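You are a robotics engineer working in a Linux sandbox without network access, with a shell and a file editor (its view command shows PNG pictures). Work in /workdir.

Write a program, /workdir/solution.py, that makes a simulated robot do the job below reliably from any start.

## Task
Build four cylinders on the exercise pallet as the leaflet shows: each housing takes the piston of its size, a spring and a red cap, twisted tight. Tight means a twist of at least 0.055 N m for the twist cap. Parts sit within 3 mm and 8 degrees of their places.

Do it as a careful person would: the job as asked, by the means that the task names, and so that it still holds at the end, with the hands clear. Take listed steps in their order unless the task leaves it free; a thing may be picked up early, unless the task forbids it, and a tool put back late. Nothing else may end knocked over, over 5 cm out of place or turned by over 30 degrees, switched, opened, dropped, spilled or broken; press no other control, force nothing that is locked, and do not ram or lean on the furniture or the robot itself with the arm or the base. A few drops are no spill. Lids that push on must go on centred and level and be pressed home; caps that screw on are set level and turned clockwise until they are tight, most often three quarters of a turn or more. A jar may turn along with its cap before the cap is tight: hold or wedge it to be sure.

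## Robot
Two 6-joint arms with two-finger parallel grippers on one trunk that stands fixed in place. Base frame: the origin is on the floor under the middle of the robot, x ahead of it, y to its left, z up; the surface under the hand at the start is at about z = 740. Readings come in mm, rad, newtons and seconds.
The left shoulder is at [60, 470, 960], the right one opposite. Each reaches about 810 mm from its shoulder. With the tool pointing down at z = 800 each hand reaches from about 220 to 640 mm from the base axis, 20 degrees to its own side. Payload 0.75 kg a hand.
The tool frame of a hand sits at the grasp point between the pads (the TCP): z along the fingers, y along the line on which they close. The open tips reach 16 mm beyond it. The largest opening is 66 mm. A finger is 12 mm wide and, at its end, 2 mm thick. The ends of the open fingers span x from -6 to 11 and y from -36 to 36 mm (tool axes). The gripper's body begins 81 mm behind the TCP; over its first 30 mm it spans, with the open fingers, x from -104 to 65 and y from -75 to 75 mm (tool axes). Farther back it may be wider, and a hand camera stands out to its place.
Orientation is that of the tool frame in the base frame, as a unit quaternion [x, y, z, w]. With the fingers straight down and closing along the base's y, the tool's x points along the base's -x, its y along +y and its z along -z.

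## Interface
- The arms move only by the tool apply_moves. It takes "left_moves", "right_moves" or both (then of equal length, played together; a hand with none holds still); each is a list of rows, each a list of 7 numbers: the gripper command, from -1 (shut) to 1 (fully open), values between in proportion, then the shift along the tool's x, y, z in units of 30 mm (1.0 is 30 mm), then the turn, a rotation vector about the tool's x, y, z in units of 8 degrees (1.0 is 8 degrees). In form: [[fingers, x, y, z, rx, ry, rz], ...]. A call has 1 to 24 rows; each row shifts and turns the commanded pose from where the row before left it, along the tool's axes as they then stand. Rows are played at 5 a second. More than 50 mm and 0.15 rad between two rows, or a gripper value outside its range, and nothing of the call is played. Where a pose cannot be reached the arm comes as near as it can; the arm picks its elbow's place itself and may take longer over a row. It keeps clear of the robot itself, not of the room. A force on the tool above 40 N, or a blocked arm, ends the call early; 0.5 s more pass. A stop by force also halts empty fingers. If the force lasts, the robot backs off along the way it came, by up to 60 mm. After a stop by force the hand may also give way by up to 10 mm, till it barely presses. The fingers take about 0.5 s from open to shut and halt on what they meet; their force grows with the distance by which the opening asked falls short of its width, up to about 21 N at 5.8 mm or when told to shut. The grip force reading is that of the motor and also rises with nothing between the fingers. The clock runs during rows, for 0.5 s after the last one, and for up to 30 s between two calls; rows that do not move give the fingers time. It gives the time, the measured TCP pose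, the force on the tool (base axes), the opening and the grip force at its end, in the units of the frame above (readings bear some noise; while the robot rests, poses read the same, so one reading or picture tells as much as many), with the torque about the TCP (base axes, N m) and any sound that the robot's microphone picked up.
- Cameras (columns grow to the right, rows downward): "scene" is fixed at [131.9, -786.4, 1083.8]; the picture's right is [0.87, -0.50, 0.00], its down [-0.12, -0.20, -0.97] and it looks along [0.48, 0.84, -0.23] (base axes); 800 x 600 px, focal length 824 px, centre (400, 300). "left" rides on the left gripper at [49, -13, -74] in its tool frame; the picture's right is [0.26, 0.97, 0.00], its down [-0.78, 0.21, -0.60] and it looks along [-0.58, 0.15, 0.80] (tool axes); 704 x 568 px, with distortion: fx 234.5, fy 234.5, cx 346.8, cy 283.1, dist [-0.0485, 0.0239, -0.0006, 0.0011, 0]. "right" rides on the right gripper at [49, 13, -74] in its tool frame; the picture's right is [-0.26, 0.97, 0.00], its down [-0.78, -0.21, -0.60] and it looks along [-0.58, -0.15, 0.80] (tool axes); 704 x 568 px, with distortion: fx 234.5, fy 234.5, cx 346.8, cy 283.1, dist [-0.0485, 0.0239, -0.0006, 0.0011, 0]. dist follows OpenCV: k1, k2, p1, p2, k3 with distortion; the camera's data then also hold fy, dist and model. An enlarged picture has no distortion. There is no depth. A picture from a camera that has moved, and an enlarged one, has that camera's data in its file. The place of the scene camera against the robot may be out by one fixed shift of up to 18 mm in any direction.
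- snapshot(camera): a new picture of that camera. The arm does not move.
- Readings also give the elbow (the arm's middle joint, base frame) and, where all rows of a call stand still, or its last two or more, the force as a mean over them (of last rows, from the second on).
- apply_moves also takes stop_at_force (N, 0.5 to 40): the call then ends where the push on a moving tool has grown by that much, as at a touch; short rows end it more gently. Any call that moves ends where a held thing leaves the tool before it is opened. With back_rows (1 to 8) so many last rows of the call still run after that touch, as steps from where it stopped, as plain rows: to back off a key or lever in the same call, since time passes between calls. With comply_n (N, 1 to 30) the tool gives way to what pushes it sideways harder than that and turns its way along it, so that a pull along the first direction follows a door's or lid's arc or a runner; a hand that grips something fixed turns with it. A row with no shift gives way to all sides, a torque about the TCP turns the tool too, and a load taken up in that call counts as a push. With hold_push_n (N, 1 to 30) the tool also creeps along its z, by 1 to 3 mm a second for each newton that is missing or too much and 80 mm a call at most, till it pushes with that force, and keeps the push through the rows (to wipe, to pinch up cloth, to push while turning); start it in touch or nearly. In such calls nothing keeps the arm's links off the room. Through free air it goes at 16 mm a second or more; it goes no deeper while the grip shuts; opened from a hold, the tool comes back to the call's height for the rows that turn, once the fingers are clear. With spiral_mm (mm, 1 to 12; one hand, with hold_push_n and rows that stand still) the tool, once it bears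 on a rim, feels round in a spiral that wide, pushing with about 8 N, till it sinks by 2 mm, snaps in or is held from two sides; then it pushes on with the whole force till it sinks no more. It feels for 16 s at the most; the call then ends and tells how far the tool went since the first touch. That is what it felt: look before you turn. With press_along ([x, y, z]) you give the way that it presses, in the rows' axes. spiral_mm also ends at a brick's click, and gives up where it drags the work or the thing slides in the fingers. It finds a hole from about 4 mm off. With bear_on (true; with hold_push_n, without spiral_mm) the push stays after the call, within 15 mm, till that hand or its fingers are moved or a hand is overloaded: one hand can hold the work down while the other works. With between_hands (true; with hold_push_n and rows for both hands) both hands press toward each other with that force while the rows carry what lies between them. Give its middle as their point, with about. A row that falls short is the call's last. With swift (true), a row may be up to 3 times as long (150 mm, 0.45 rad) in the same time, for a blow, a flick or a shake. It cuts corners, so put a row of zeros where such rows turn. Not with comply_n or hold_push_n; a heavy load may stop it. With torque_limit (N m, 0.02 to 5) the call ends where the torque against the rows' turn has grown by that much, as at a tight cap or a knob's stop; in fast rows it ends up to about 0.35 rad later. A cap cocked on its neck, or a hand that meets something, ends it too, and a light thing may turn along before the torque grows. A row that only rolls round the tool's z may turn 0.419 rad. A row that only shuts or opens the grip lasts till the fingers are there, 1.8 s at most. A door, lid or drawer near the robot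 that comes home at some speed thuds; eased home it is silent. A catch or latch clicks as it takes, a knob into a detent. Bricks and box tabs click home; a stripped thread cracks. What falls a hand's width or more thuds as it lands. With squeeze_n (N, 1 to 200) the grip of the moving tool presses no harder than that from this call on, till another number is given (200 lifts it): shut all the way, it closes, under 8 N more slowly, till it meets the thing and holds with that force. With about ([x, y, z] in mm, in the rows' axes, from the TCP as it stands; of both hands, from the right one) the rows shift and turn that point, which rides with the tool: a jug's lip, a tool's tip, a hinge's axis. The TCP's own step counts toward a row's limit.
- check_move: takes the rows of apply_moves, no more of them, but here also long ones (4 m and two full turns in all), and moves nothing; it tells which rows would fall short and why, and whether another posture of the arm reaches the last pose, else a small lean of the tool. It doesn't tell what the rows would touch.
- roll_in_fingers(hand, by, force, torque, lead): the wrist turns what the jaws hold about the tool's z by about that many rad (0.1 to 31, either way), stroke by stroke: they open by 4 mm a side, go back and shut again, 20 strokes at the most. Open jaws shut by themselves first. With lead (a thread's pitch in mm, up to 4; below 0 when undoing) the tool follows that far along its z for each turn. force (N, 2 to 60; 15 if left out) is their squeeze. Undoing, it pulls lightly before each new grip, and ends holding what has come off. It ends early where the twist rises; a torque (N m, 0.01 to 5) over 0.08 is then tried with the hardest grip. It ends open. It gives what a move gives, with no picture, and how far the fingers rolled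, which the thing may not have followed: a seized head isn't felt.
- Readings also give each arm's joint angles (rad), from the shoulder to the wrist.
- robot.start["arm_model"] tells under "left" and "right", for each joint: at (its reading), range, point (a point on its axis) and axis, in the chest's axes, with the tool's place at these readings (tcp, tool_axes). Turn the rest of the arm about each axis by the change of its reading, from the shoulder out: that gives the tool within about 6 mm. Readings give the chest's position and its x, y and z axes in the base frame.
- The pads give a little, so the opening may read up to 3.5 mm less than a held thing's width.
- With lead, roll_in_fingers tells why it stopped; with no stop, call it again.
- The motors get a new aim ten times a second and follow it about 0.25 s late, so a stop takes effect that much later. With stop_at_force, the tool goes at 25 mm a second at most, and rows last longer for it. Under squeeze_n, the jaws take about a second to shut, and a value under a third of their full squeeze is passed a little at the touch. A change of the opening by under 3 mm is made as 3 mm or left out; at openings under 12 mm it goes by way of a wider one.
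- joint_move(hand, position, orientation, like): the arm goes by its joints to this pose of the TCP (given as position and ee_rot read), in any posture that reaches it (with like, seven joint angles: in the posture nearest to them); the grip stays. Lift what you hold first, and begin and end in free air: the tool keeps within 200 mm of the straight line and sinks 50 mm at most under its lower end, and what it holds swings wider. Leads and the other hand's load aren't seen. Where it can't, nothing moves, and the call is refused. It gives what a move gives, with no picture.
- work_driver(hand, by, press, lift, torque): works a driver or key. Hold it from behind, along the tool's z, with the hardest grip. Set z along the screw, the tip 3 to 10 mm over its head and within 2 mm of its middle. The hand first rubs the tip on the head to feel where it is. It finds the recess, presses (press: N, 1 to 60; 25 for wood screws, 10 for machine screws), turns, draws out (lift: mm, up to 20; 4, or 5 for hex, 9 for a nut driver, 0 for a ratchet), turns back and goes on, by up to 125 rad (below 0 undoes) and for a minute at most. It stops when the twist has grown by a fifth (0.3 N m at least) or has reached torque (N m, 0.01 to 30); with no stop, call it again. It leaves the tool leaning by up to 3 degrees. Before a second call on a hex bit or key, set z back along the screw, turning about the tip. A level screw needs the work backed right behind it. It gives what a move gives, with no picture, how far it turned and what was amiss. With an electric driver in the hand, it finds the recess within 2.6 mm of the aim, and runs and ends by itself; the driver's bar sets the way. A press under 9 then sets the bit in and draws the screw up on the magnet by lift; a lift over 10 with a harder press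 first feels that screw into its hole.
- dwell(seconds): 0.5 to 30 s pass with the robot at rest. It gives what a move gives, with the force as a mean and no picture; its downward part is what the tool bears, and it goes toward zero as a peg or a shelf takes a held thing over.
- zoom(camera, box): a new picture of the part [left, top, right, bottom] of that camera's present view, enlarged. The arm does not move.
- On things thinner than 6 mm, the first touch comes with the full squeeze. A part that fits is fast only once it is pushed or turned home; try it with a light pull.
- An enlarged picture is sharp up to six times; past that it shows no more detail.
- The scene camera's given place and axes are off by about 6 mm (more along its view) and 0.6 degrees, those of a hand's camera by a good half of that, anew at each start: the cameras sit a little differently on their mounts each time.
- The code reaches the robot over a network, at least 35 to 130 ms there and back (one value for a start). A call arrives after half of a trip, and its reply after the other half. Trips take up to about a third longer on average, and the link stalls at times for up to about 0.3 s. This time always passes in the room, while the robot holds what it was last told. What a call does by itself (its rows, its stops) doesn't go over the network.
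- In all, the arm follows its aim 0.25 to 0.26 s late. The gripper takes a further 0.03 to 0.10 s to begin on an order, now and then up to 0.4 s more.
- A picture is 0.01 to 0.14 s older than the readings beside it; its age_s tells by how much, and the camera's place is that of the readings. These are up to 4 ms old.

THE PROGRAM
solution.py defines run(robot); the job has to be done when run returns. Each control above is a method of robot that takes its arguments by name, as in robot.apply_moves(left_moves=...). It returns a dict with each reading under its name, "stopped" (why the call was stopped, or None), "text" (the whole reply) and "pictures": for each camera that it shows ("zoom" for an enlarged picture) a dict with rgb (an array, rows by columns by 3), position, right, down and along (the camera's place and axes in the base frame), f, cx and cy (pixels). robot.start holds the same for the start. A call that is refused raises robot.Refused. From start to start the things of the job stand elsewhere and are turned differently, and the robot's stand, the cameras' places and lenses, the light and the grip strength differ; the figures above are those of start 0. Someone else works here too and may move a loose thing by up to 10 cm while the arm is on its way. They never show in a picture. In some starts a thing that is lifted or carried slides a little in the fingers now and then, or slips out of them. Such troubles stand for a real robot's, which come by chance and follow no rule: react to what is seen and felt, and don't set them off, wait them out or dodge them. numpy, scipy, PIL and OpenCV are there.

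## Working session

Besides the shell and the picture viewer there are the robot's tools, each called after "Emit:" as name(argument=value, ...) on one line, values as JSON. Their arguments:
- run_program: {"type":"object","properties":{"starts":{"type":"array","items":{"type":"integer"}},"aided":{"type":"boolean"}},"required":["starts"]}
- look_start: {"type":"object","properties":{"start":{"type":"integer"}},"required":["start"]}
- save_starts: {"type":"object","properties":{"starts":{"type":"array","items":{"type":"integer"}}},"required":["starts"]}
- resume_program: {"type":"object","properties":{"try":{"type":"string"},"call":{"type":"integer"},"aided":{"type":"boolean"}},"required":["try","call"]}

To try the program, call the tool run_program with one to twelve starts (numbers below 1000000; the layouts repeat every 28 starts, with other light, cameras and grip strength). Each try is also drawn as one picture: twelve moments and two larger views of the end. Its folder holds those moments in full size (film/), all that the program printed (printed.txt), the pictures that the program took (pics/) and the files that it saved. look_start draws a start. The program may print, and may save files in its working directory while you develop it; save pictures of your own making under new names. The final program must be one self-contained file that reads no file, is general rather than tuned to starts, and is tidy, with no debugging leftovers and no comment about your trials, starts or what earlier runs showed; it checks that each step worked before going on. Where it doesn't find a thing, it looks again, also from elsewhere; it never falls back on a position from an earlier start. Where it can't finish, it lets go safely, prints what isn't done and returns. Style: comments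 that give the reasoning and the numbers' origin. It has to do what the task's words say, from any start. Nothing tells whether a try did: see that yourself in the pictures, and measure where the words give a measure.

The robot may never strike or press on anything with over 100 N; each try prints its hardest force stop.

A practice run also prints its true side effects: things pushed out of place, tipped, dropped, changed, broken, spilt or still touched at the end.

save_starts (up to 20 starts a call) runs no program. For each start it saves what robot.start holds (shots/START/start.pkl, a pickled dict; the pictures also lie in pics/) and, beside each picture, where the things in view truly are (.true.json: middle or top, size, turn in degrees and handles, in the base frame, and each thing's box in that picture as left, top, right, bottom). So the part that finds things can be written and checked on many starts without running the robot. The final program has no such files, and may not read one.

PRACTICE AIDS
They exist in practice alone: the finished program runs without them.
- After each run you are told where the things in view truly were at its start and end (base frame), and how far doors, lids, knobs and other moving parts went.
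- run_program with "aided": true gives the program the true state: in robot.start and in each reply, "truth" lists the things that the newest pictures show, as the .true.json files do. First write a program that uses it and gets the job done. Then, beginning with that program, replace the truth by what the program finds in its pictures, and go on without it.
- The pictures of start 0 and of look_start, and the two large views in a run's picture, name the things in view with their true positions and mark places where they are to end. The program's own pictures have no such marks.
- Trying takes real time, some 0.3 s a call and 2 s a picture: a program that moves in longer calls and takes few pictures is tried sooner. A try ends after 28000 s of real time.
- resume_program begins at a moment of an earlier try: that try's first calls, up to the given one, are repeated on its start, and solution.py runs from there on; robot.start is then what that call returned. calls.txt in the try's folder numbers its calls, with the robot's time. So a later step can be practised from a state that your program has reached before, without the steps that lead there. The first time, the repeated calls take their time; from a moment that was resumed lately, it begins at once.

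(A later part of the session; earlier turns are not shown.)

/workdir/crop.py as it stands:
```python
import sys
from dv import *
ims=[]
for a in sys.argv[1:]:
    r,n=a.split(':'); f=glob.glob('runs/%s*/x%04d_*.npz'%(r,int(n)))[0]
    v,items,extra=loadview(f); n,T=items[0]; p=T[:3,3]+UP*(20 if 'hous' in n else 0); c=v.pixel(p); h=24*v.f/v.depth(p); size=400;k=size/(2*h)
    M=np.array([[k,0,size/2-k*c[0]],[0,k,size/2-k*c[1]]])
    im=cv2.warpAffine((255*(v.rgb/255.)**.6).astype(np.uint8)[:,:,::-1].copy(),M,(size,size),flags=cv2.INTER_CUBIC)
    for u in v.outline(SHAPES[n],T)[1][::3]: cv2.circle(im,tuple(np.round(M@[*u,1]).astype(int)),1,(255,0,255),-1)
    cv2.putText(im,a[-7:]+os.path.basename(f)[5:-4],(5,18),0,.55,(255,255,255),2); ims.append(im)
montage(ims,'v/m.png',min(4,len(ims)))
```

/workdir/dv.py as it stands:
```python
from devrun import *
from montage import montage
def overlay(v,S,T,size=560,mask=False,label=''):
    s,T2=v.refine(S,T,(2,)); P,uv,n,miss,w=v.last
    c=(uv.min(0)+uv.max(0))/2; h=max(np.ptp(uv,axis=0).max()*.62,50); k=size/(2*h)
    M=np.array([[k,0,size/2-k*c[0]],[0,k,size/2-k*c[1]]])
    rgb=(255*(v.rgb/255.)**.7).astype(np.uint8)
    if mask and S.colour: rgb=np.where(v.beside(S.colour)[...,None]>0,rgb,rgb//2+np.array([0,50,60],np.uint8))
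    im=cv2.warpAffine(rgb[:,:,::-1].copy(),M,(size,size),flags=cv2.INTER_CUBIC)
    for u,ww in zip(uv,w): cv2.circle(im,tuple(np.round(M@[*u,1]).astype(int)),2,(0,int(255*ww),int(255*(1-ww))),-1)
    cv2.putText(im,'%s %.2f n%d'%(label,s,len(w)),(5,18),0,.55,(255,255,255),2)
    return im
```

Emit:
run_program(starts=[230,231,236,238,243,246,247,225,232,240])

```text
start 230: the program ran to its end; ended at 1304 s after 869 calls; force stops 0; side effects: none; picture: runs/051_start230/film.png
truly, at the start (base frame, mm): narrow housing middle [534.0, 274.0, 760.0], turned 76.0 degrees; narrow piston middle [458.0, 213.0, 746.0], turned -53.0 degrees; piston spring middle [666.0, -68.0, 747.0], turned -6.0 degrees; wide housing middle [549.0, 426.0, 760.0], turned 33.0 degrees; wide piston middle [456.0, 439.0, 755.0], turned -18.0 degrees; piston spring middle [663.0, -251.0, 756.0], turned 169.0 degrees; wide housing middle [632.0, 377.0, 760.0], turned 165.0 degrees; wide piston middle [597.0, 237.0, 760.0], turned 100.0 degrees; piston spring middle [442.0, -214.0, 747.0], turned 92.0 degrees; wide housing middle [640.0, 307.0, 760.0], turned -4.0 degrees; wide piston middle [483.0, 398.0, 760.0], turned 158.0 degrees; piston spring middle [448.0, -287.0, 747.0], turned 92.0 degrees; twist cap middle [610.0, -126.0, 762.0], turned -90.0 degrees; twist cap middle [610.0, -195.0, 762.0], turned -65.0 degrees; twist cap middle [610.0, -265.0, 762.0], turned -40.0 degrees; twist cap middle [610.0, -334.0, 762.0], turned -15.0 degrees
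truly, at the end (base frame, mm): narrow housing middle [575.0, 68.0, 801.0], turned 12.0 degrees; wide housing middle [575.0, 0.0, 801.0], turned -144.0 degrees; wide piston middle [465.0, 2.0, 804.0], turned -117.0 degrees; piston spring middle [464.0, 2.0, 804.0], turned 169.0 degrees; wide housing middle [464.0, 1.0, 801.0], turned 112.0 degrees; wide housing middle [465.0, 69.0, 801.0], turned -77.0 degrees; twist cap middle [575.0, 68.0, 814.0], turned -167.0 degrees; twist cap middle [575.0, 0.0, 814.0], turned -135.0 degrees; twist cap middle [465.0, 69.0, 814.0], turned -91.0 degrees; twist cap middle [464.0, 1.0, 814.0], turned -46.0 degrees; hose plug middle [498.0, -422.0, 746.0], turned -90.0 degrees; hose plug middle [498.0, 492.0, 746.0], turned 90.0 degrees; housing board middle [574.0, 319.0, 744.0], turned -87.0 degrees; cap board middle [568.0, -228.0, 753.0], turned -89.0 degrees; hose plug middle [498.0, 528.0, 746.0], turned -90.0 degrees; hose plug middle [498.0, 557.0, 746.0], turned 90.0 degrees
The far left cylinder is built; its cap took 0.08 N m.
The far right cylinder is built; its cap took 0.09 N m.
The near left cylinder is built; its cap took 0.13 N m.
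The near right cylinder is built; its cap took 0.10 N m.
DONE
calls 869 real 1931

start 231: the program ran to its end; ended at 1346 s after 925 calls; force stops 0; side effects: none; picture: runs/051_start231/film.png
truly, at the start (base frame, mm): narrow housing middle [466.0, 450.0, 758.0], turned 1.0 degrees; narrow piston middle [691.0, 281.0, 746.0], turned 90.0 degrees; piston spring middle [565.0, -287.0, 756.0], turned 83.0 degrees; wide housing middle [637.0, 196.0, 760.0], turned 175.0 degrees; wide piston middle [602.0, 262.0, 760.0], turned -33.0 degrees; piston spring middle [495.0, -167.0, 756.0], turned -9.0 degrees; wide housing middle [619.0, 349.0, 760.0], turned -70.0 degrees; wide piston middle [435.0, 383.0, 747.0], turned -94.0 degrees; piston spring middle [518.0, -255.0, 756.0], turned 90.0 degrees; wide housing middle [457.0, 201.0, 759.0], turned 91.0 degrees; wide piston middle [476.0, 264.0, 760.0], turned 27.0 degrees; piston spring middle [465.0, -315.0, 747.0], turned -105.0 degrees; twist cap middle [624.0, -135.0, 762.0], turned -89.0 degrees; twist cap middle [625.0, -205.0, 762.0], turned -64.0 degrees; twist cap middle [626.0, -274.0, 762.0], turned -39.0 degrees; twist cap middle [628.0, -344.0, 762.0], turned -14.0 degrees
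truly, at the end (base frame, mm): narrow housing middle [576.0, 68.0, 801.0], turned -135.0 degrees; piston spring middle [466.0, 1.0, 804.0], turned 54.0 degrees; wide housing middle [575.0, 0.0, 801.0], turned -2.0 degrees; wide piston middle [464.0, 68.0, 804.0], turned -94.0 degrees; piston spring middle [577.0, 68.0, 804.0], turned 22.0 degrees; wide housing middle [464.0, 0.0, 801.0], turned 167.0 degrees; wide piston middle [464.0, 0.0, 804.0], turned 75.0 degrees; piston spring middle [575.0, 0.0, 804.0], turned 26.0 degrees; wide housing middle [464.0, 68.0, 801.0], turned -149.0 degrees; twist cap middle [575.0, 0.0, 814.0], turned 132.0 degrees; twist cap middle [576.0, 68.0, 814.0], turned -92.0 degrees; twist cap middle [464.0, 68.0, 814.0], turned -71.0 degrees; twist cap middle [464.0, 0.0, 814.0], turned -100.0 degrees; hose plug middle [498.0, -422.0, 746.0], turned -90.0 degrees; hose plug middle [498.0, -458.0, 746.0], turned 90.0 degrees; housing board middle [563.0, 300.0, 744.0], turned -90.0 degrees
The far left cylinder is built; its cap took 0.12 N m.
The far right cylinder is built; its cap took 0.07 N m.
The near left cylinder is built; its cap took 0.06 N m.
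The near right cylinder is built; its cap took 0.17 N m.
DONE
calls 925 real 2069

start 236: the program ran to its end; ended at 788 s after 542 calls; force stops 0; side effects: cy spring is still touched; picture: runs/051_start236/film.png
truly, at the start (base frame, mm): narrow housing middle [471.0, 285.0, 760.0], turned 147.0 degrees; narrow piston middle [677.0, 161.0, 746.0], turned 117.0 degrees; piston spring middle [670.0, -173.0, 756.0], turned -35.0 degrees; wide housing middle [638.0, 411.0, 760.0], turned 146.0 degrees; wide piston middle [477.0, 227.0, 760.0], turned 90.0 degrees; piston spring middle [562.0, -393.0, 747.0], turned 1.0 degrees; wide housing middle [544.0, 395.0, 760.0], turned -60.0 degrees; wide piston middle [469.0, 377.0, 760.0], turned -80.0 degrees; piston spring middle [456.0, -226.0, 748.0], turned -31.0 degrees; wide housing middle [579.0, 259.0, 760.0], turned 131.0 degrees; wide piston middle [623.0, 315.0, 760.0], turned -92.0 degrees; piston spring middle [530.0, -214.0, 756.0], turned -113.0 degrees; twist cap middle [617.0, -134.0, 762.0], turned -91.0 degrees; twist cap middle [615.0, -204.0, 762.0], turned -66.0 degrees; twist cap middle [614.0, -273.0, 762.0], turned -41.0 degrees; twist cap middle [612.0, -343.0, 762.0], turned -16.0 degrees
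truly, at the end (base frame, mm): narrow housing middle [577.0, 68.0, 801.0], turned -100.0 degrees; narrow piston middle [577.0, 68.0, 804.0], turned 170.0 degrees; piston spring middle [670.0, -173.0, 756.0], turned -35.0 degrees; wide housing middle [576.0, 0.0, 801.0], turned 59.0 degrees; wide piston middle [576.0, 0.0, 804.0], turned -157.0 degrees; piston spring middle [562.0, -393.0, 747.0], turned 1.0 degrees; wide housing middle [465.0, 0.0, 801.0], turned -94.0 degrees; wide piston middle [466.0, 68.0, 804.0], turned -109.0 degrees; piston spring middle [578.0, 68.0, 804.0], turned 35.0 degrees; wide housing middle [466.0, 68.0, 801.0], turned 116.0 degrees; wide piston middle [465.0, 1.0, 804.0], turned -115.0 degrees; piston spring middle [579.0, 69.0, 855.0], turned -82.0 degrees; twist cap middle [617.0, -134.0, 762.0], turned -91.0 degrees; twist cap middle [615.0, -204.0, 762.0], turned -66.0 degrees; twist cap middle [614.0, -273.0, 762.0], turned -41.0 degrees; twist cap middle [612.0, -343.0, 762.0], turned -16.0 degrees
stop
calls 542 real 1221

start 238: the program ran to its end; ended at 1174 s after 811 calls; force stops 0; side effects: none; picture: runs/051_start238/film.png
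truly, at the start (base frame, mm): narrow housing middle [454.0, 283.0, 758.0], turned -128.0 degrees; narrow piston middle [479.0, 352.0, 760.0], turned -155.0 degrees; piston spring middle [536.0, -167.0, 756.0], turned 127.0 degrees; wide housing middle [480.0, 410.0, 760.0], turned -139.0 degrees; wide piston middle [699.0, 332.0, 747.0], turned -109.0 degrees; piston spring middle [656.0, -375.0, 756.0], turned 88.0 degrees; wide housing middle [557.0, 407.0, 760.0], turned -28.0 degrees; wide piston middle [611.0, 212.0, 760.0], turned -62.0 degrees; piston spring middle [492.0, -226.0, 756.0], turned 18.0 degrees; wide housing middle [606.0, 307.0, 760.0], turned 104.0 degrees; wide piston middle [641.0, 422.0, 760.0], turned -168.0 degrees; piston spring middle [462.0, -308.0, 756.0], turned -162.0 degrees; twist cap middle [606.0, -143.0, 762.0], turned -90.0 degrees; twist cap middle [606.0, -213.0, 762.0], turned -65.0 degrees; twist cap middle [606.0, -283.0, 762.0], turned -40.0 degrees; twist cap middle [606.0, -352.0, 762.0], turned -15.0 degrees
truly, at the end (base frame, mm): narrow housing middle [576.0, 68.0, 801.0], turned -21.0 degrees; wide housing middle [575.0, 0.0, 801.0], turned -48.0 degrees; wide piston middle [465.0, 69.0, 804.0], turned 63.0 degrees; wide housing middle [465.0, 1.0, 801.0], turned -88.0 degrees; wide housing middle [465.0, 69.0, 801.0], turned 34.0 degrees; wide piston middle [465.0, 1.0, 804.0], turned 132.0 degrees; twist cap middle [576.0, 68.0, 814.0], turned -136.0 degrees; twist cap middle [575.0, 0.0, 814.0], turned -102.0 degrees; twist cap middle [465.0, 69.0, 814.0], turned -102.0 degrees; twist cap middle [465.0, 1.0, 814.0], turned -54.0 degrees; hose plug middle [498.0, -422.0, 746.0], turned -90.0 degrees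; hose plug middle [498.0, 492.0, 746.0], turned 90.0 degrees; cap board middle [562.0, -246.0, 753.0], turned -90.0 degrees; housing board middle [567.0, 309.0, 744.0], turned -92.0 degrees; hose plug middle [498.0, 528.0, 746.0], turned -90.0 degrees; hose plug middle [498.0, 557.0, 746.0], turned 90.0 degrees
The far left cylinder is built; its cap took 0.08 N m.
The far right cylinder is built; its cap took 0.08 N m.
Not sure: the near left cap is on and was turned, but not felt to be tight.
The near right cylinder is built; its cap took 0.12 N m.
DONE
calls 811 real 1856

start 243: the program ran to its end; ended at 983 s after 703 calls; force stops 0; side effects: cy housing is still touched; cy cap is still touched; picture: runs/051_start243/film.png
truly, at the start (base frame, mm): narrow housing middle [677.0, 424.0, 758.0], turned 78.0 degrees; narrow piston middle [575.0, 334.0, 760.0], turned 157.0 degrees; piston spring middle [537.0, -163.0, 756.0], turned -171.0 degrees; wide housing middle [471.0, 260.0, 760.0], turned 130.0 degrees; wide piston middle [611.0, 395.0, 760.0], turned 62.0 degrees; piston spring middle [525.0, -195.0, 756.0], turned -90.0 degrees; wide housing middle [578.0, 451.0, 758.0], turned -103.0 degrees; wide piston middle [646.0, 131.0, 747.0], turned -164.0 degrees; piston spring middle [431.0, -230.0, 748.0], turned 154.0 degrees; wide housing middle [624.0, 339.0, 760.0], turned -79.0 degrees; wide piston middle [472.0, 200.0, 760.0], turned -71.0 degrees; piston spring middle [492.0, -283.0, 756.0], turned 82.0 degrees; twist cap middle [610.0, -126.0, 762.0], turned -90.0 degrees; twist cap middle [610.0, -195.0, 762.0], turned -65.0 degrees; twist cap middle [610.0, -265.0, 762.0], turned -40.0 degrees; twist cap middle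 [610.0, -335.0, 762.0], turned -15.0 degrees
truly, at the end (base frame, mm): narrow housing middle [575.0, 68.0, 801.0], turned 22.0 degrees; narrow piston middle [575.0, 68.0, 804.0], turned 155.0 degrees; wide housing middle [576.0, 0.0, 801.0], turned -112.0 degrees; wide piston middle [466.0, 1.0, 804.0], turned 18.0 degrees; wide housing middle [466.0, 1.0, 801.0], turned 118.0 degrees; piston spring middle [577.0, 0.0, 804.0], turned -94.0 degrees; wide housing middle [466.0, 68.0, 801.0], turned -107.0 degrees; wide piston middle [577.0, 0.0, 804.0], turned 14.0 degrees; twist cap middle [575.0, 68.0, 814.0], turned -66.0 degrees; twist cap middle [576.0, 0.0, 816.0], turned -14.0 degrees; twist cap middle [611.0, -333.0, 762.0], turned -15.0 degrees; exercise pallet middle [521.0, 35.0, 772.0], turned -90.0 degrees; pallet fixture middle [520.0, 35.0, 755.0], turned -90.0 degrees; cylinder leaflet middle [804.0, 13.0, 873.0], turned -87.0 degrees; cap board middle [565.0, -229.0, 753.0], turned -90.0 degrees; hose plug middle [498.0, 492.0, 746.0], turned 90.0 degrees
stop
calls 703 real 1632

start 246: the program ran to its end; ended at 877 s after 643 calls; force stops 0; side effects: none; picture: runs/051_start246/film.png
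truly, at the start (base frame, mm): narrow housing middle [543.0, 267.0, 760.0], turned -53.0 degrees; narrow piston middle [662.0, 263.0, 760.0], turned 38.0 degrees; piston spring middle [520.0, -157.0, 756.0], turned 7.0 degrees; wide housing middle [481.0, 198.0, 760.0], turned 168.0 degrees; wide piston middle [696.0, 191.0, 747.0], turned -104.0 degrees; piston spring middle [551.0, -303.0, 756.0], turned 2.0 degrees; wide housing middle [580.0, 387.0, 760.0], turned 136.0 degrees; wide piston middle [625.0, 260.0, 760.0], turned 22.0 degrees; piston spring middle [511.0, -276.0, 756.0], turned 132.0 degrees; wide housing middle [469.0, 377.0, 760.0], turned 53.0 degrees; wide piston middle [484.0, 326.0, 760.0], turned 90.0 degrees; piston spring middle [403.0, -237.0, 748.0], turned -34.0 degrees; twist cap middle [613.0, -127.0, 762.0], turned -88.0 degrees; twist cap middle [616.0, -196.0, 762.0], turned -63.0 degrees; twist cap middle [619.0, -266.0, 762.0], turned -38.0 degrees; twist cap middle [622.0, -335.0, 762.0], turned -13.0 degrees
truly, at the end (base frame, mm): narrow housing middle [576.0, 68.0, 801.0], turned -89.0 degrees; narrow piston middle [577.0, 67.0, 804.0], turned 21.0 degrees; wide piston middle [465.0, 0.0, 804.0], turned 136.0 degrees; wide housing middle [466.0, 0.0, 801.0], turned 101.0 degrees; wide piston middle [466.0, 70.0, 804.0], turned -15.0 degrees; wide housing middle [466.0, 69.0, 801.0], turned 23.0 degrees; piston spring middle [466.0, 70.0, 821.0], turned -56.0 degrees; twist cap middle [616.0, -196.0, 762.0], turned -63.0 degrees; twist cap middle [619.0, -266.0, 762.0], turned -38.0 degrees; twist cap middle [622.0, -335.0, 762.0], turned -13.0 degrees; air hose middle [601.0, -440.0, 743.0]; air hose middle [601.0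, -505.0, 743.0]; hose plug middle [498.0, -523.0, 746.0], turned 90.0 degrees; air hose middle [740.0, -346.0, 743.0]; cap board middle [573.0, -233.0, 753.0], turned -88.0 degrees; hose plug middle [722.0, -243.0, 746.0], turned 0.0 degrees
stop
calls 643 real 1473

start 247: the program ran to its end; ended at 1093 s after 787 calls; force stops 0; side effects: none; picture: runs/051_start247/film.png
truly, at the start (base frame, mm): narrow housing middle [546.0, 386.0, 760.0], turned -140.0 degrees; narrow piston middle [649.0, 132.0, 746.0], turned -35.0 degrees; piston spring middle [531.0, -138.0, 756.0], turned 134.0 degrees; wide housing middle [615.0, 407.0, 760.0], turned -127.0 degrees; wide piston middle [676.0, 330.0, 755.0], turned -132.0 degrees; piston spring middle [539.0, -245.0, 756.0], turned 10.0 degrees; wide housing middle [454.0, 367.0, 758.0], turned -90.0 degrees; wide piston middle [517.0, 186.0, 760.0], turned -85.0 degrees; piston spring middle [396.0, -330.0, 748.0], turned 47.0 degrees; wide housing middle [455.0, 434.0, 758.0], turned 70.0 degrees; wide piston middle [489.0, 292.0, 760.0], turned -169.0 degrees; piston spring middle [481.0, -216.0, 756.0], turned 107.0 degrees; twist cap middle [610.0, -126.0, 762.0], turned -90.0 degrees; twist cap middle [610.0, -195.0, 762.0], turned -65.0 degrees; twist cap middle [610.0, -265.0, 762.0], turned -40.0 degrees; twist cap middle [610.0, -334.0, 762.0], turned -15.0 degrees
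truly, at the end (base frame, mm): narrow housing middle [575.0, 69.0, 801.0], turned 133.0 degrees; wide housing middle [576.0, 1.0, 801.0], turned 127.0 degrees; wide piston middle [465.0, 3.0, 804.0], turned 155.0 degrees; wide housing middle [465.0, 70.0, 801.0], turned 3.0 degrees; wide housing middle [465.0, 2.0, 801.0], turned 127.0 degrees; twist cap middle [575.0, 69.0, 814.0], turned -47.0 degrees; twist cap middle [576.0, 1.0, 814.0], turned -121.0 degrees; twist cap middle [465.0, 70.0, 814.0], turned -73.0 degrees; twist cap middle [465.0, 2.0, 814.0], turned -46.0 degrees; hose plug middle [498.0, -422.0, 746.0], turned -90.0 degrees; hose plug middle [498.0, -458.0, 746.0], turned 90.0 degrees; hose plug middle [498.0, 492.0, 746.0], turned 90.0 degrees; housing board middle [565.0, 300.0, 744.0], turned -90.0 degrees; cap board middle [565.0, -230.0, 753.0], turned -90.0 degrees; hose plug middle [498.0, 528.0, 746.0], turned -90.0 degrees; hose plug middle [498.0, 557.0, 746.0], turned 90.0 degrees
The far left cylinder is built; its cap took 0.07 N m.
The far right cylinder is built; its cap took 0.06 N m.
The near left cylinder is built; its cap took 0.07 N m.
The near right cylinder is built; its cap took 0.12 N m.
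DONE
calls 787 real 1806

start 225: the program ran to its end; ended at 1038 s after 734 calls; force stops 0; side effects: none; picture: runs/051_start225/film.png
truly, at the start (base frame, mm): narrow housing middle [635.0, 418.0, 760.0], turned 81.0 degrees; narrow piston middle [485.0, 358.0, 760.0], turned 154.0 degrees; piston spring middle [504.0, -177.0, 756.0], turned -130.0 degrees; wide housing middle [483.0, 230.0, 760.0], turned -176.0 degrees; wide piston middle [677.0, 251.0, 755.0], turned 124.0 degrees; piston spring middle [553.0, -330.0, 756.0], turned -79.0 degrees; wide housing middle [542.0, 342.0, 760.0], turned -61.0 degrees; wide piston middle [612.0, 284.0, 760.0], turned -90.0 degrees; piston spring middle [498.0, -277.0, 756.0], turned 136.0 degrees; wide housing middle [629.0, 190.0, 760.0], turned 35.0 degrees; piston spring middle [483.0, -233.0, 756.0], turned -29.0 degrees; twist cap middle [602.0, -132.0, 762.0], turned -88.0 degrees; twist cap middle [604.0, -201.0, 762.0], turned -63.0 degrees; twist cap middle [606.0, -271.0, 762.0], turned -38.0 degrees; twist cap middle [608.0, -341.0, 762.0], turned -13.0 degrees; exercise pallet middle [520.0, 35.0, 772.0], turned -90.0 degrees
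truly, at the end (base frame, mm): narrow housing middle [575.0, 68.0, 801.0], turned 10.0 degrees; wide housing middle [575.0, 0.0, 801.0], turned -105.0 degrees; wide piston middle [465.0, 70.0, 804.0], turned 58.0 degrees; wide housing middle [464.0, 2.0, 801.0], turned -119.0 degrees; wide piston middle [575.0, 0.0, 804.0], turned 133.0 degrees; wide housing middle [464.0, 70.0, 801.0], turned -6.0 degrees; wide piston middle [464.0, 3.0, 804.0], turned -130.0 degrees; twist cap middle [575.0, 0.0, 814.0], turned -159.0 degrees; twist cap middle [575.0, 68.0, 814.0], turned -163.0 degrees; twist cap middle [464.0, 70.0, 814.0], turned -62.0 degrees; twist cap middle [464.0, 2.0, 814.0], turned -50.0 degrees; hose plug middle [498.0, -422.0, 746.0], turned -90.0 degrees; hose plug middle [498.0, 492.0, 746.0], turned 90.0 degrees; housing board middle [565.0, 300.0, 744.0], turned -90.0 degrees; cap board middle [561.0, -236.0, 753.0], turned -88.0 degrees; hose plug middle [498.0, 528.0, 746.0], turned -90.0 degrees
The far left cylinder is built; its cap took 0.11 N m.
The far right cylinder is built; its cap took 0.06 N m.
The near left cylinder is built; its cap took 0.08 N m.
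The near right cylinder is built; its cap took 0.10 N m.
DONE
calls 734 real 1601

start 232: the program ran to its end; ended at 1153 s after 801 calls; force stops 0; side effects: none; picture: runs/051_start232/film.png
truly, at the start (base frame, mm): narrow housing middle [585.0, 333.0, 760.0], turned 167.0 degrees; narrow piston middle [689.0, 360.0, 746.0], turned -80.0 degrees; piston spring middle [478.0, -383.0, 748.0], turned -130.0 degrees; wide housing middle [476.0, 242.0, 760.0], turned 32.0 degrees; wide piston middle [571.0, 401.0, 760.0], turned -169.0 degrees; piston spring middle [504.0, -195.0, 756.0], turned 150.0 degrees; wide housing middle [624.0, 436.0, 760.0], turned 168.0 degrees; wide piston middle [469.0, 307.0, 760.0], turned -62.0 degrees; piston spring middle [411.0, -263.0, 748.0], turned -122.0 degrees; wide housing middle [673.0, 197.0, 758.0], turned -105.0 degrees; wide piston middle [542.0, 227.0, 760.0], turned -80.0 degrees; piston spring middle [498.0, -320.0, 756.0], turned -49.0 degrees; twist cap middle [610.0, -126.0, 762.0], turned -90.0 degrees; twist cap middle [610.0, -195.0, 762.0], turned -65.0 degrees; twist cap middle [610.0, -265.0, 762.0], turned -40.0 degrees; twist cap middle [610.0, -335.0, 762.0], turned -15.0 degrees
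truly, at the end (base frame, mm): narrow housing middle [577.0, 68.0, 801.0], turned 91.0 degrees; wide housing middle [575.0, 0.0, 801.0], turned 106.0 degrees; wide piston middle [465.0, 1.0, 804.0], turned 144.0 degrees; wide housing middle [465.0, 69.0, 801.0], turned 95.0 degrees; wide housing middle [465.0, 1.0, 801.0], turned 178.0 degrees; twist cap middle [577.0, 68.0, 814.0], turned -121.0 degrees; twist cap middle [575.0, 0.0, 814.0], turned -17.0 degrees; twist cap middle [465.0, 69.0, 814.0], turned -79.0 degrees; twist cap middle [465.0, 1.0, 814.0], turned -50.0 degrees; hose plug middle [498.0, -422.0, 746.0], turned -90.0 degrees; hose plug middle [498.0, -458.0, 746.0], turned 90.0 degrees; hose plug middle [498.0, -487.0, 746.0], turned -90.0 degrees; hose plug middle [498.0, 492.0, 746.0], turned 90.0 degrees; housing board middle [565.0, 300.0, 744.0], turned -90.0 degrees; cap board middle [565.0, -230.0, 753.0], turned -90.0 degrees; hose plug middle [498.0, 528.0, 746.0], turned -90.0 degrees
The far left cylinder is built; its cap took 0.12 N m.
The far right cylinder is built; its cap took 0.08 N m.
The near left cylinder is built; its cap took 0.10 N m.
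The near right cylinder is built; its cap took 0.10 N m.
DONE
calls 801 real 1754

start 240: the program ran to its end; ended at 1135 s after 801 calls; force stops 0; side effects: none; picture: runs/051_start240/film.png
truly, at the start (base frame, mm): narrow housing middle [623.0, 308.0, 760.0], turned -153.0 degrees; narrow piston middle [691.0, 430.0, 746.0], turned -102.0 degrees; piston spring middle [670.0, -266.0, 747.0], turned -90.0 degrees; wide housing middle [592.0, 227.0, 760.0], turned 88.0 degrees; wide piston middle [452.0, 282.0, 755.0], turned 106.0 degrees; piston spring middle [480.0, -181.0, 756.0], turned 141.0 degrees; wide housing middle [492.0, 412.0, 760.0], turned 49.0 degrees; wide piston middle [561.0, 338.0, 760.0], turned -104.0 degrees; piston spring middle [460.0, -317.0, 756.0], turned 16.0 degrees; wide housing middle [503.0, 215.0, 760.0], turned 161.0 degrees; wide piston middle [469.0, 321.0, 760.0], turned -169.0 degrees; piston spring middle [503.0, -304.0, 756.0], turned -39.0 degrees; twist cap middle [597.0, -126.0, 762.0], turned -90.0 degrees; twist cap middle [598.0, -196.0, 762.0], turned -65.0 degrees; twist cap middle [598.0, -266.0, 762.0], turned -40.0 degrees; twist cap middle [598.0, -335.0, 762.0], turned -15.0 degrees
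truly, at the end (base frame, mm): narrow housing middle [577.0, 68.0, 801.0], turned 151.0 degrees; piston spring middle [464.0, 1.0, 804.0], turned 89.0 degrees; wide housing middle [575.0, 0.0, 801.0], turned -30.0 degrees; wide housing middle [464.0, 2.0, 801.0], turned -59.0 degrees; wide piston middle [465.0, 2.0, 804.0], turned 159.0 degrees; wide housing middle [465.0, 69.0, 801.0], turned 98.0 degrees; wide piston middle [465.0, 70.0, 804.0], turned 111.0 degrees; piston spring middle [575.0, -1.0, 804.0], turned -50.0 degrees; twist cap middle [577.0, 68.0, 814.0], turned -106.0 degrees; twist cap middle [575.0, 0.0, 814.0], turned -130.0 degrees; twist cap middle [465.0, 69.0, 814.0], turned -82.0 degrees; twist cap middle [464.0, 2.0, 814.0], turned -55.0 degrees; hose plug middle [498.0, -422.0, 746.0], turned -90.0 degrees; hose plug middle [498.0, -458.0, 746.0], turned 90.0 degrees; housing board middle [563.0, 301.0, 744.0], turned -87.0 degrees; hose plug middle [498.0, 492.0, 746.0], turned 90.0 degrees
The far left cylinder is built; its cap took 0.13 N m.
The far right cylinder is built; its cap took 0.07 N m.
The near left cylinder is built; its cap took 0.11 N m.
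The near right cylinder is built; its cap took 0.13 N m.
DONE
calls 801 real 1723
```

```bash
cd /workdir; cat > L.sh <<'EOF'
#!/bin/bash
# L.sh RUN_startS from to [drop-regex]
echo "## $1"; awk -v a=$2 -v b=$3 '{n=substr($1,2)+0; if(n>=a&&n<=b)print}' /workdir/runs/$1/log.txt | grep -v "travel\|recognise [a-z ]* 0\.[0-4]\|home \[\|${4:-zzzz}" | cut -c1-${5:-140} | tr -s ' '
EOF
chmod +x L.sh; for s in 230 231 238 247 225 232 240; do echo "## $s"; grep "MISHAP\|STOPPED\|SOUND\|GONE\|astray\|False\|spare -" runs/051_start$s/log.txt | cut -c1-110 | tr -s ' '; done; grep "=====" runs/051_start{236,243,246}/log.txt | awk '{a[$1=substr($1,1,20)]=$0} END{for(k in a)print a[k]}'
```

```text
## 230
#576 down [ 2.3 0.4 24.4] spare -0.80 tilt [-2.4 0.2]
#588 down [ 2.8 0.9 26.9] spare -3.30 tilt [-3.3 -0.1]
#617 down [-0.3 0.6 24.7] spare -1.12 tilt [-0.7 -0.6]
#749 seated? red cap False 0.90 [1.2 0.4 1.2] tilt 4.74
#751 seated? red cap False 0.89 [1.2 0.4 1.4] tilt 4.66
#752 astray 0.89 [ 1.2 0.4 23.3] tilt 4.64
## 231
#80 MISHAP the yellow housing is not where it was
#177 MISHAP the hand did not get to the brass piston
#248 down [ 2.2 -1.3 24.8] spare -5.79 tilt [3.8 0.3]
#434 down [ 3. -0.1 25.6] spare -1.77 tilt [-8.5 0.4]
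#669 down [ 1.6 0.8 24.8] spare -1.19 tilt [4. 1.2]
#685 down [ 1.5 0.2 26.3] spare -2.72 tilt [-6. -0.6]
#698 down [ 2.4 -0.5 25.7] spare -2.15 tilt [-9.3 0.5]
#725 down [ 0.4 0.2 26.5] spare -2.93 tilt [-4.9 0. ]
#851 seated? red cap False 0.89 [0.4 1.1 1.1] tilt 4.54
#853 seated? red cap False 0.89 [0.8 1.1 1.3] tilt 4.55
#854 astray 0.88 [ 0.8 1.1 23.2] tilt 4.50
#875 down [ 1.8 -0.5 25.4] spare -1.80 tilt [-2.7 -0.6]
## 238
#392 down [ 2.1 -0.2 25.7] spare -1.89 tilt [-8.1 0.2]
#650 down [-1.1 -0.5 26.5] spare -2.87 tilt [-4.2 0.6]
#749 down [ 0.4 -0.7 23.7] spare -0.10 tilt [-1. -0.1]
#763 down [ 1.4 0.2 25.4] spare -1.77 tilt [-10.1 0.6]
## 247
#491 down [ 1.2 0.1 24.1] spare -0.50 tilt [-4. 0.1]
#502 down [-0. -0.6 25.5] spare -1.87 tilt [-4.3 0.2]
#513 down [ 0.2 -0.2 25.6] spare -2.04 tilt [-5.2 -0. ]
#524 down [ 1.3 -0.1 26. ] spare -2.44 tilt [-1.9 0. ]
#673 seated? red cap False 0.86 [ 1.6 -0. 2. ] tilt 4.75
#675 seated? red cap False 0.88 [1.8 0.2 1.7] tilt 4.61
#676 astray 0.88 [ 1.8 0.2 23.5] tilt 4.65
## 225
#72 down [ 1.2 -0.3 3.6] spare -0.63 tilt [6.5 0.1]
#601 seated? red cap False 0.90 [1.3 0.9 0.8] tilt 3.70
#603 seated? red cap False 0.90 [1.3 0.6 0.6] tilt 3.32
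#604 astray 0.90 [ 1.3 0.6 22.5] tilt 3.31
#683 down [-3.2 0.1 24.5] spare -0.89 tilt [2. 0.4]
## 232
#151 MISHAP the brass piston is not where it was
#454 down [ 2.2 1. 27.1] spare -3.29 tilt [-8.7 0.3]
#571 down [ 2.3 0.2 24.6] spare -0.97 tilt [0.9 1. ]
#587 down [ 5.8 0. 25.7] spare -2.14 tilt [-4.5 -0.3]
#600 down [ 1. 0.4 26.3] spare -2.67 tilt [-2.3 -0.6]
#634 down [-2.8 -0.5 24.3] spare -0.73 tilt [-0.1 0.4]
## 240
#94 down [1.1 0.4 5. ] spare -2.02 tilt [ 3.8 -0.1]
#169 MISHAP a joint would come to its end
#354 MISHAP the black spring is not where it was
runs/051_start243/log.txt:#532 ===== 3 far right t 758 real 1263
runs/051_start236/log.txt:#371 ===== 2 far left t 570 real 866
runs/051_start246/log.txt:#472 ===== 2 near right t 669 real 1065
```

```bash
cd /workdir; for s in 236 243 246; do n=$(grep "=====" runs/051_start$s/log.txt | tail -1 | cut -d' ' -f1 | tr -d '#'); echo $s $n; done; ./L.sh 051_start236 330 440 "housing [0-9]\|watch\|recognise" | head -75
```

```text
236 371
243 532
246 472
## 051_start236
#332 lower [-2.4 -0.5 27. ] push 0.00
#333 lower [-2.3 -0.2 25. ] push 0.01
#334 lower [-2.3 -0.2 23.8] push 0.81
#335 lower [-1.1 -0.2 22.5] push 1.51
#336 lower [ 0.8 -0.4 20.4] push -0.30
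#337 lower [ 0.7 -0.3 19.1] push 0.40
#338 lower [ 0.4 0.6 16.7] push 0.01
#339 held 0.76 slid [ 0. 0. -0.] swung 0.00 pitch 9.49 w 7.20 y -0.15
#339 down [ 0.4 0.6 16.7] spare 2.26 tilt [ 7.5 -0. ]
#343 seated? blue piston True 0.66 [-0.3 -0.6 0.2] tilt 0.00
#343 ===== 1 near right t 534 real 813
#346 grasp left cost 0.14 lean 25.00 pitch 25.00 way [ 0.6 0. -1. ] span 8.50 open 24.50
#352 shut miss [ 0.4 -1.4 -0.2] w 7.40
#355 held 0.74 slid [-0.6 -0.1 0.1] swung 0.68 pitch 24.35 w 7.20 y -0.07
#361 lower [-3. -1.2 26.4] push 0.00
#362 lower [-2.7 0. 23.7] push -0.71
#363 lower [-0.6 0.3 22. ] push -0.41
#364 lower [-0.8 0.3 20.4] push -0.02
#365 lower [-0.3 0.3 18.3] push -0.12
#366 lower [ 0.3 0.3 16.7] push -0.46
#367 held 0.76 slid [0. 0. 0.] swung 0.00 pitch 24.35 w 7.20 y -0.07
#367 down [ 0.3 0.3 16.7] spare 2.34 tilt [ 7.7 -0.4]
#371 seated? blue piston True 0.63 [-0.3 0.6 -0.7] tilt 0.00
#371 ===== 2 far left t 570 real 866
#379 grasp right cost 12.43 lean 15.00 pitch 15.00 way [ 0.4 0.5 -1. ] span 14 open 30
#386 shut miss [ 1.5 0.6 -0. ] w 14.10
#389 held 0.85 slid [ 0.1 0. -0.1] swung 0.37 pitch 15.13 w 14.10 y -0.04
#392 set down -0.46 tilt 0.59
#397 grasp left cost 0.12 lean 20.00 pitch 20.00 way [ 0.5 -0.4 -1. ] span 14 open 30
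#405 shut miss [ 1.6 -1.2 0.5] w 13.40
#408 held 0.83 slid [-0.3 -0. 0.2] swung 0.36 pitch 20.08 w 13.40 y -0.02
#412 lower [-1.2 -0.6 29. ] push 0.00
#413 lower [-1.1 -0.3 29. ] push 2.00
#414 lower [-1.3 -0. 26.1] push 1.08
#415 lower [ 0.3 0. 26.2] push 3.20
#416 lower [ 0.4 0. 22.5] push -0.22
#417 lower [ 0.9 -0.1 21.8] push 1.05
#418 lower [ 1.5 -0. 22. ] push 2.53
#419 held 0.70 slid [0. 0. 0.] swung 0.00 pitch 20.08 w 13.60 y -0.02
#419 down [ 1.5 -0. 22. ] spare 1.82 tilt [-7.6 0.3]
#423 seated? black spring False 0.68 [-0.3 0.1 -0.2] tilt 0.00
#426 seated? black spring False 0.68 [-0.1 -0. -0.2] tilt 0.00
#427 astray 0.30 [ 1.8 -2.2 16.4] tilt 7.10
#433 grasp right cost 12.12 lean 20.00 pitch 20.00 way [ 0.4 0.5 -1. ] span 14 open 30
#439 shut miss [ 1.3 -1.3 0.3] w 13.80
```

```bash
cd /workdir; ./L.sh 051_start246 330 520 "housing [0-9]\|watch\|recognise\|lower\|held" | head -50; ./L.sh 051_start243 532 703 "housing [0-9]\|watch\|recognise\|lower\|held" | head -50;  grep -h "seated? black spring" runs/05[01]*/log.txt | awk '{print $5}' | sort | uniq -c; grep "seated? black spring False" runs/05[01]*/log.txt | cut -c6-90
```

```text
## 051_start246
#330 grasp left cost 0.14 lean 20.00 pitch 20.00 way [ 0.5 -0.4 -1. ] span 14 open 30
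#338 shut miss [ 0.1 -0.4 -1. ] w 13.90
#351 down [ 2.9 0.5 22.8] spare 1.01 tilt [-7.8 -0.2]
#355 seated? black spring True 0.69 [-0.2 0. -0.2] tilt 0.00
#355 ===== 2 far right t 518 real 819
#360 grasp right cost 2.02 lean 30.00 pitch 30.00 way [ 0.5 0.4 -1. ] span 14 open 30
#366 shut miss [-0. 1. -0.2] w 13.50
#380 down [-0.2 0.6 19. ] spare 4.85 tilt [-7.9 -0.1]
#384 seated? black spring True 0.60 [ 0.3 -0.7 -0.7] tilt 0.00
#384 ===== 2 near left t 560 real 881
#389 grasp right cost 0.59 lean 25.00 pitch 25.00 way [ 0.5 0.4 -1. ] span 14 open 30
#396 shut miss [-0.4 -0.4 1.1] w 14.00
#410 down [ 3. 0.5 20.6] spare 3.25 tilt [-8.1 0.1]
#414 seated? black spring False 0.67 [-0.7 -0.1 -1.3] tilt 0.00
#415 LAG right [ 1.8 -40.4 88.2 14. -49.7 -3.8] [ 0.9 1.1 0.4 -0. 1.3 0. ] time_s: 600.0 left_position: [322.3, 337.9, 920.9] left
#415 MISHAP the arm fell short
#434 grasp right cost 1.71 lean 20.00 pitch 20.00 way [ 0.4 0.5 -1. ] span 14 open 30
#440 shut miss [-0.8 -0.6 -0.6] w 13.80
#453 down [ 1.7 0.6 24.3] spare -0.51 tilt [-7.9 0.1]
#468 down [ 3.2 0.3 23.5] spare 0.32 tilt [-8.4 -0.4]
#472 seated? black spring True 0.60 [-0.3 0.5 0.1] tilt 0.00
#472 ===== 2 near right t 669 real 1065
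## 051_start243
#532 seated? red cap True 0.81 [-1.1 -1.1 -0.2] tilt 0.35
#532 GAIN 6.23 3
#532 ===== 3 far right t 758 real 1263
#536 grasp right cost 0.59 lean 35.00 pitch 35.00 way [ 0.4 0.5 -1. ] span 40 open 56
#545 shut miss [ 0.2 -0.6 0.2] w 38.20
#559 down [ 3. 0.4 25.5] spare -1.89 tilt [-4.6 0.3]
#572 down [ 2. 0.2 25.4] spare -1.79 tilt [-3.4 0.7]
#583 down [ 0.4 -0.5 27.8] spare -4.17 tilt [-5.5 0.4]
#593 down [ 0.5 0.7 27.3] spare -3.73 tilt [-4.1 -0.6]
#602 set down 0.89 tilt 6.55
#607 grasp right cost 3.00 lean 30.00 pitch 30.00 way [ 0.1 0.6 -1. ] span 40 open 56
#613 shut miss [ 1.4 -0.2 0.2] w 38.20
#624 down [ 0. 1.8 27.4] spare -3.78 tilt [-5. -0.2]
#641 down [ 0.5 -1.2 28.1] spare -4.50 tilt [ 3. -0.3]
#655 down [ 0.6 0.3 25.6] spare -2.04 tilt [-4.9 -0.5]
#671 down [ 1.3 0. 27. ] spare -3.37 tilt [-2.2 -1. ]
#680 set down 0.95 tilt 6.38
#686 grasp right cost 1.20 lean 30.00 pitch 30.00 way [ 0.5 0.4 -1. ] span 40 open 56
#693 shut miss [ 0.2 0.3 -0.6] w 38.20
#703 apply_moves 487 rows 2860 time 1156.68
#703 snapshot 27 rows 0 time 46.84
#703 zoom 189 rows 0 time 306.09
#703 cpu 102.08
     10 False
     50 True
050_start203/log.txt:#393  seated? black spring False 0.68 [-0.2 -0.1 -0.2] tilt 0.00
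051_start236/log.txt:#423  seated? black spring False 0.68 [-0.3  0.1 -0.2] tilt 0.00
051_start236/log.txt:#426  seated? black spring False 0.68 [-0.1 -0.  -0.2] tilt 0.00
051_start236/log.txt:#474  seated? black spring False 0.52 [-0.5  0.5 -0.3] tilt 0.00
051_start236/log.txt:#477  seated? black spring False 0.46 [ 0.   0.1 -0. ] tilt 0.00
051_start236/log.txt:#502  seated? black spring False 0.56 [ 0.1  0.1 -0.5] tilt 0.00
051_start236/log.txt:#505  seated? black spring False 0.47 [-0.1  0.1  0. ] tilt 0.00
051_start236/log.txt:#530  seated? black spring False 0.60 [-0.1  0.1 -0.3] tilt 0.00
051_start236/log.txt:#533  seated? black spring False 0.46 [-0.1  0.   0.2] tilt 0.00
051_start246/log.txt:#414  seated? black spring False 0.67 [-0.7 -0.1 -1.3] tilt 0.00
```

```bash
cd /workdir; python3 crop.py 051_start236:423 051_start236:426 050_start203:393 051_start246:414 051_start246:472 051_start246:355 051_start246:384 051_start236:474
```

```text
(no output)
```

View /workdir/v/m.png

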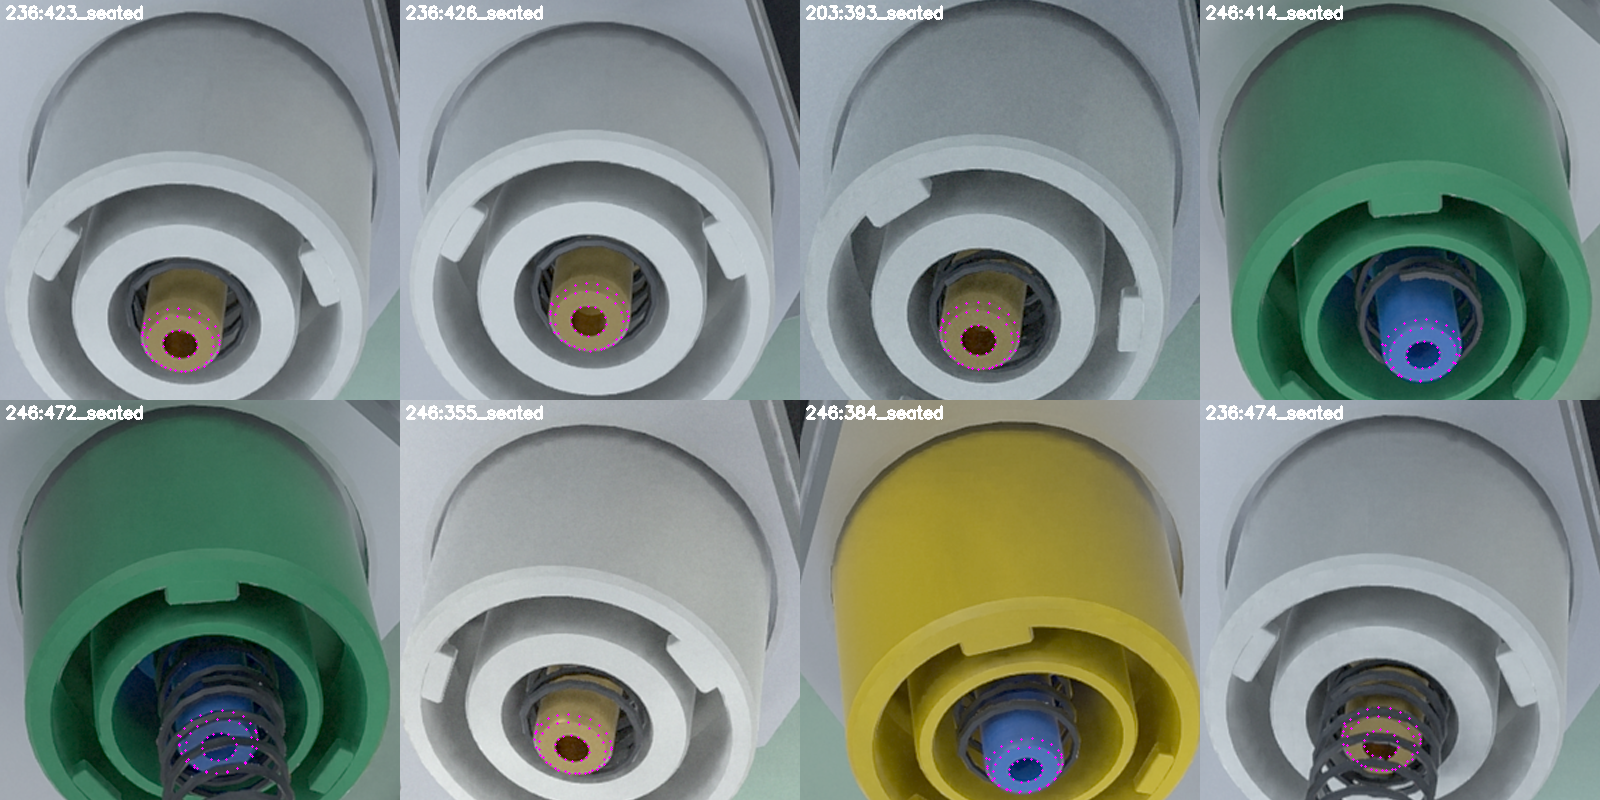

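```bash
cd /workdir; cat t64.py; python3 t64.py 3 051_start243 051_start231 051_start247 051_start232 | cut -c1-230
```

```text
import re,glob,sys
for f in sum((sorted(glob.glob(f'runs/{r}_*/log.txt')) for r in sys.argv[2:]),[]):
    low=[];step=None
    for l in open(f):
        if '=====' in l: w=l.split(); step=w[2]; pocket=w[3][0]+w[4][0]
        if ' held ' in l and 'pitch' in l: pitch=l.split('pitch')[1].split()[0][:2]
        if ' lower ' in l: low.append(','.join('%.1f'%float(x) for x in re.findall(r'-?\d+\.\d*',l.split('lower')[1])))
        if '  down ' in l and low:
            if step==sys.argv[1]: print(f[14:17],l.split()[0],pocket,pitch,' '.join(low))
            low=[]
```

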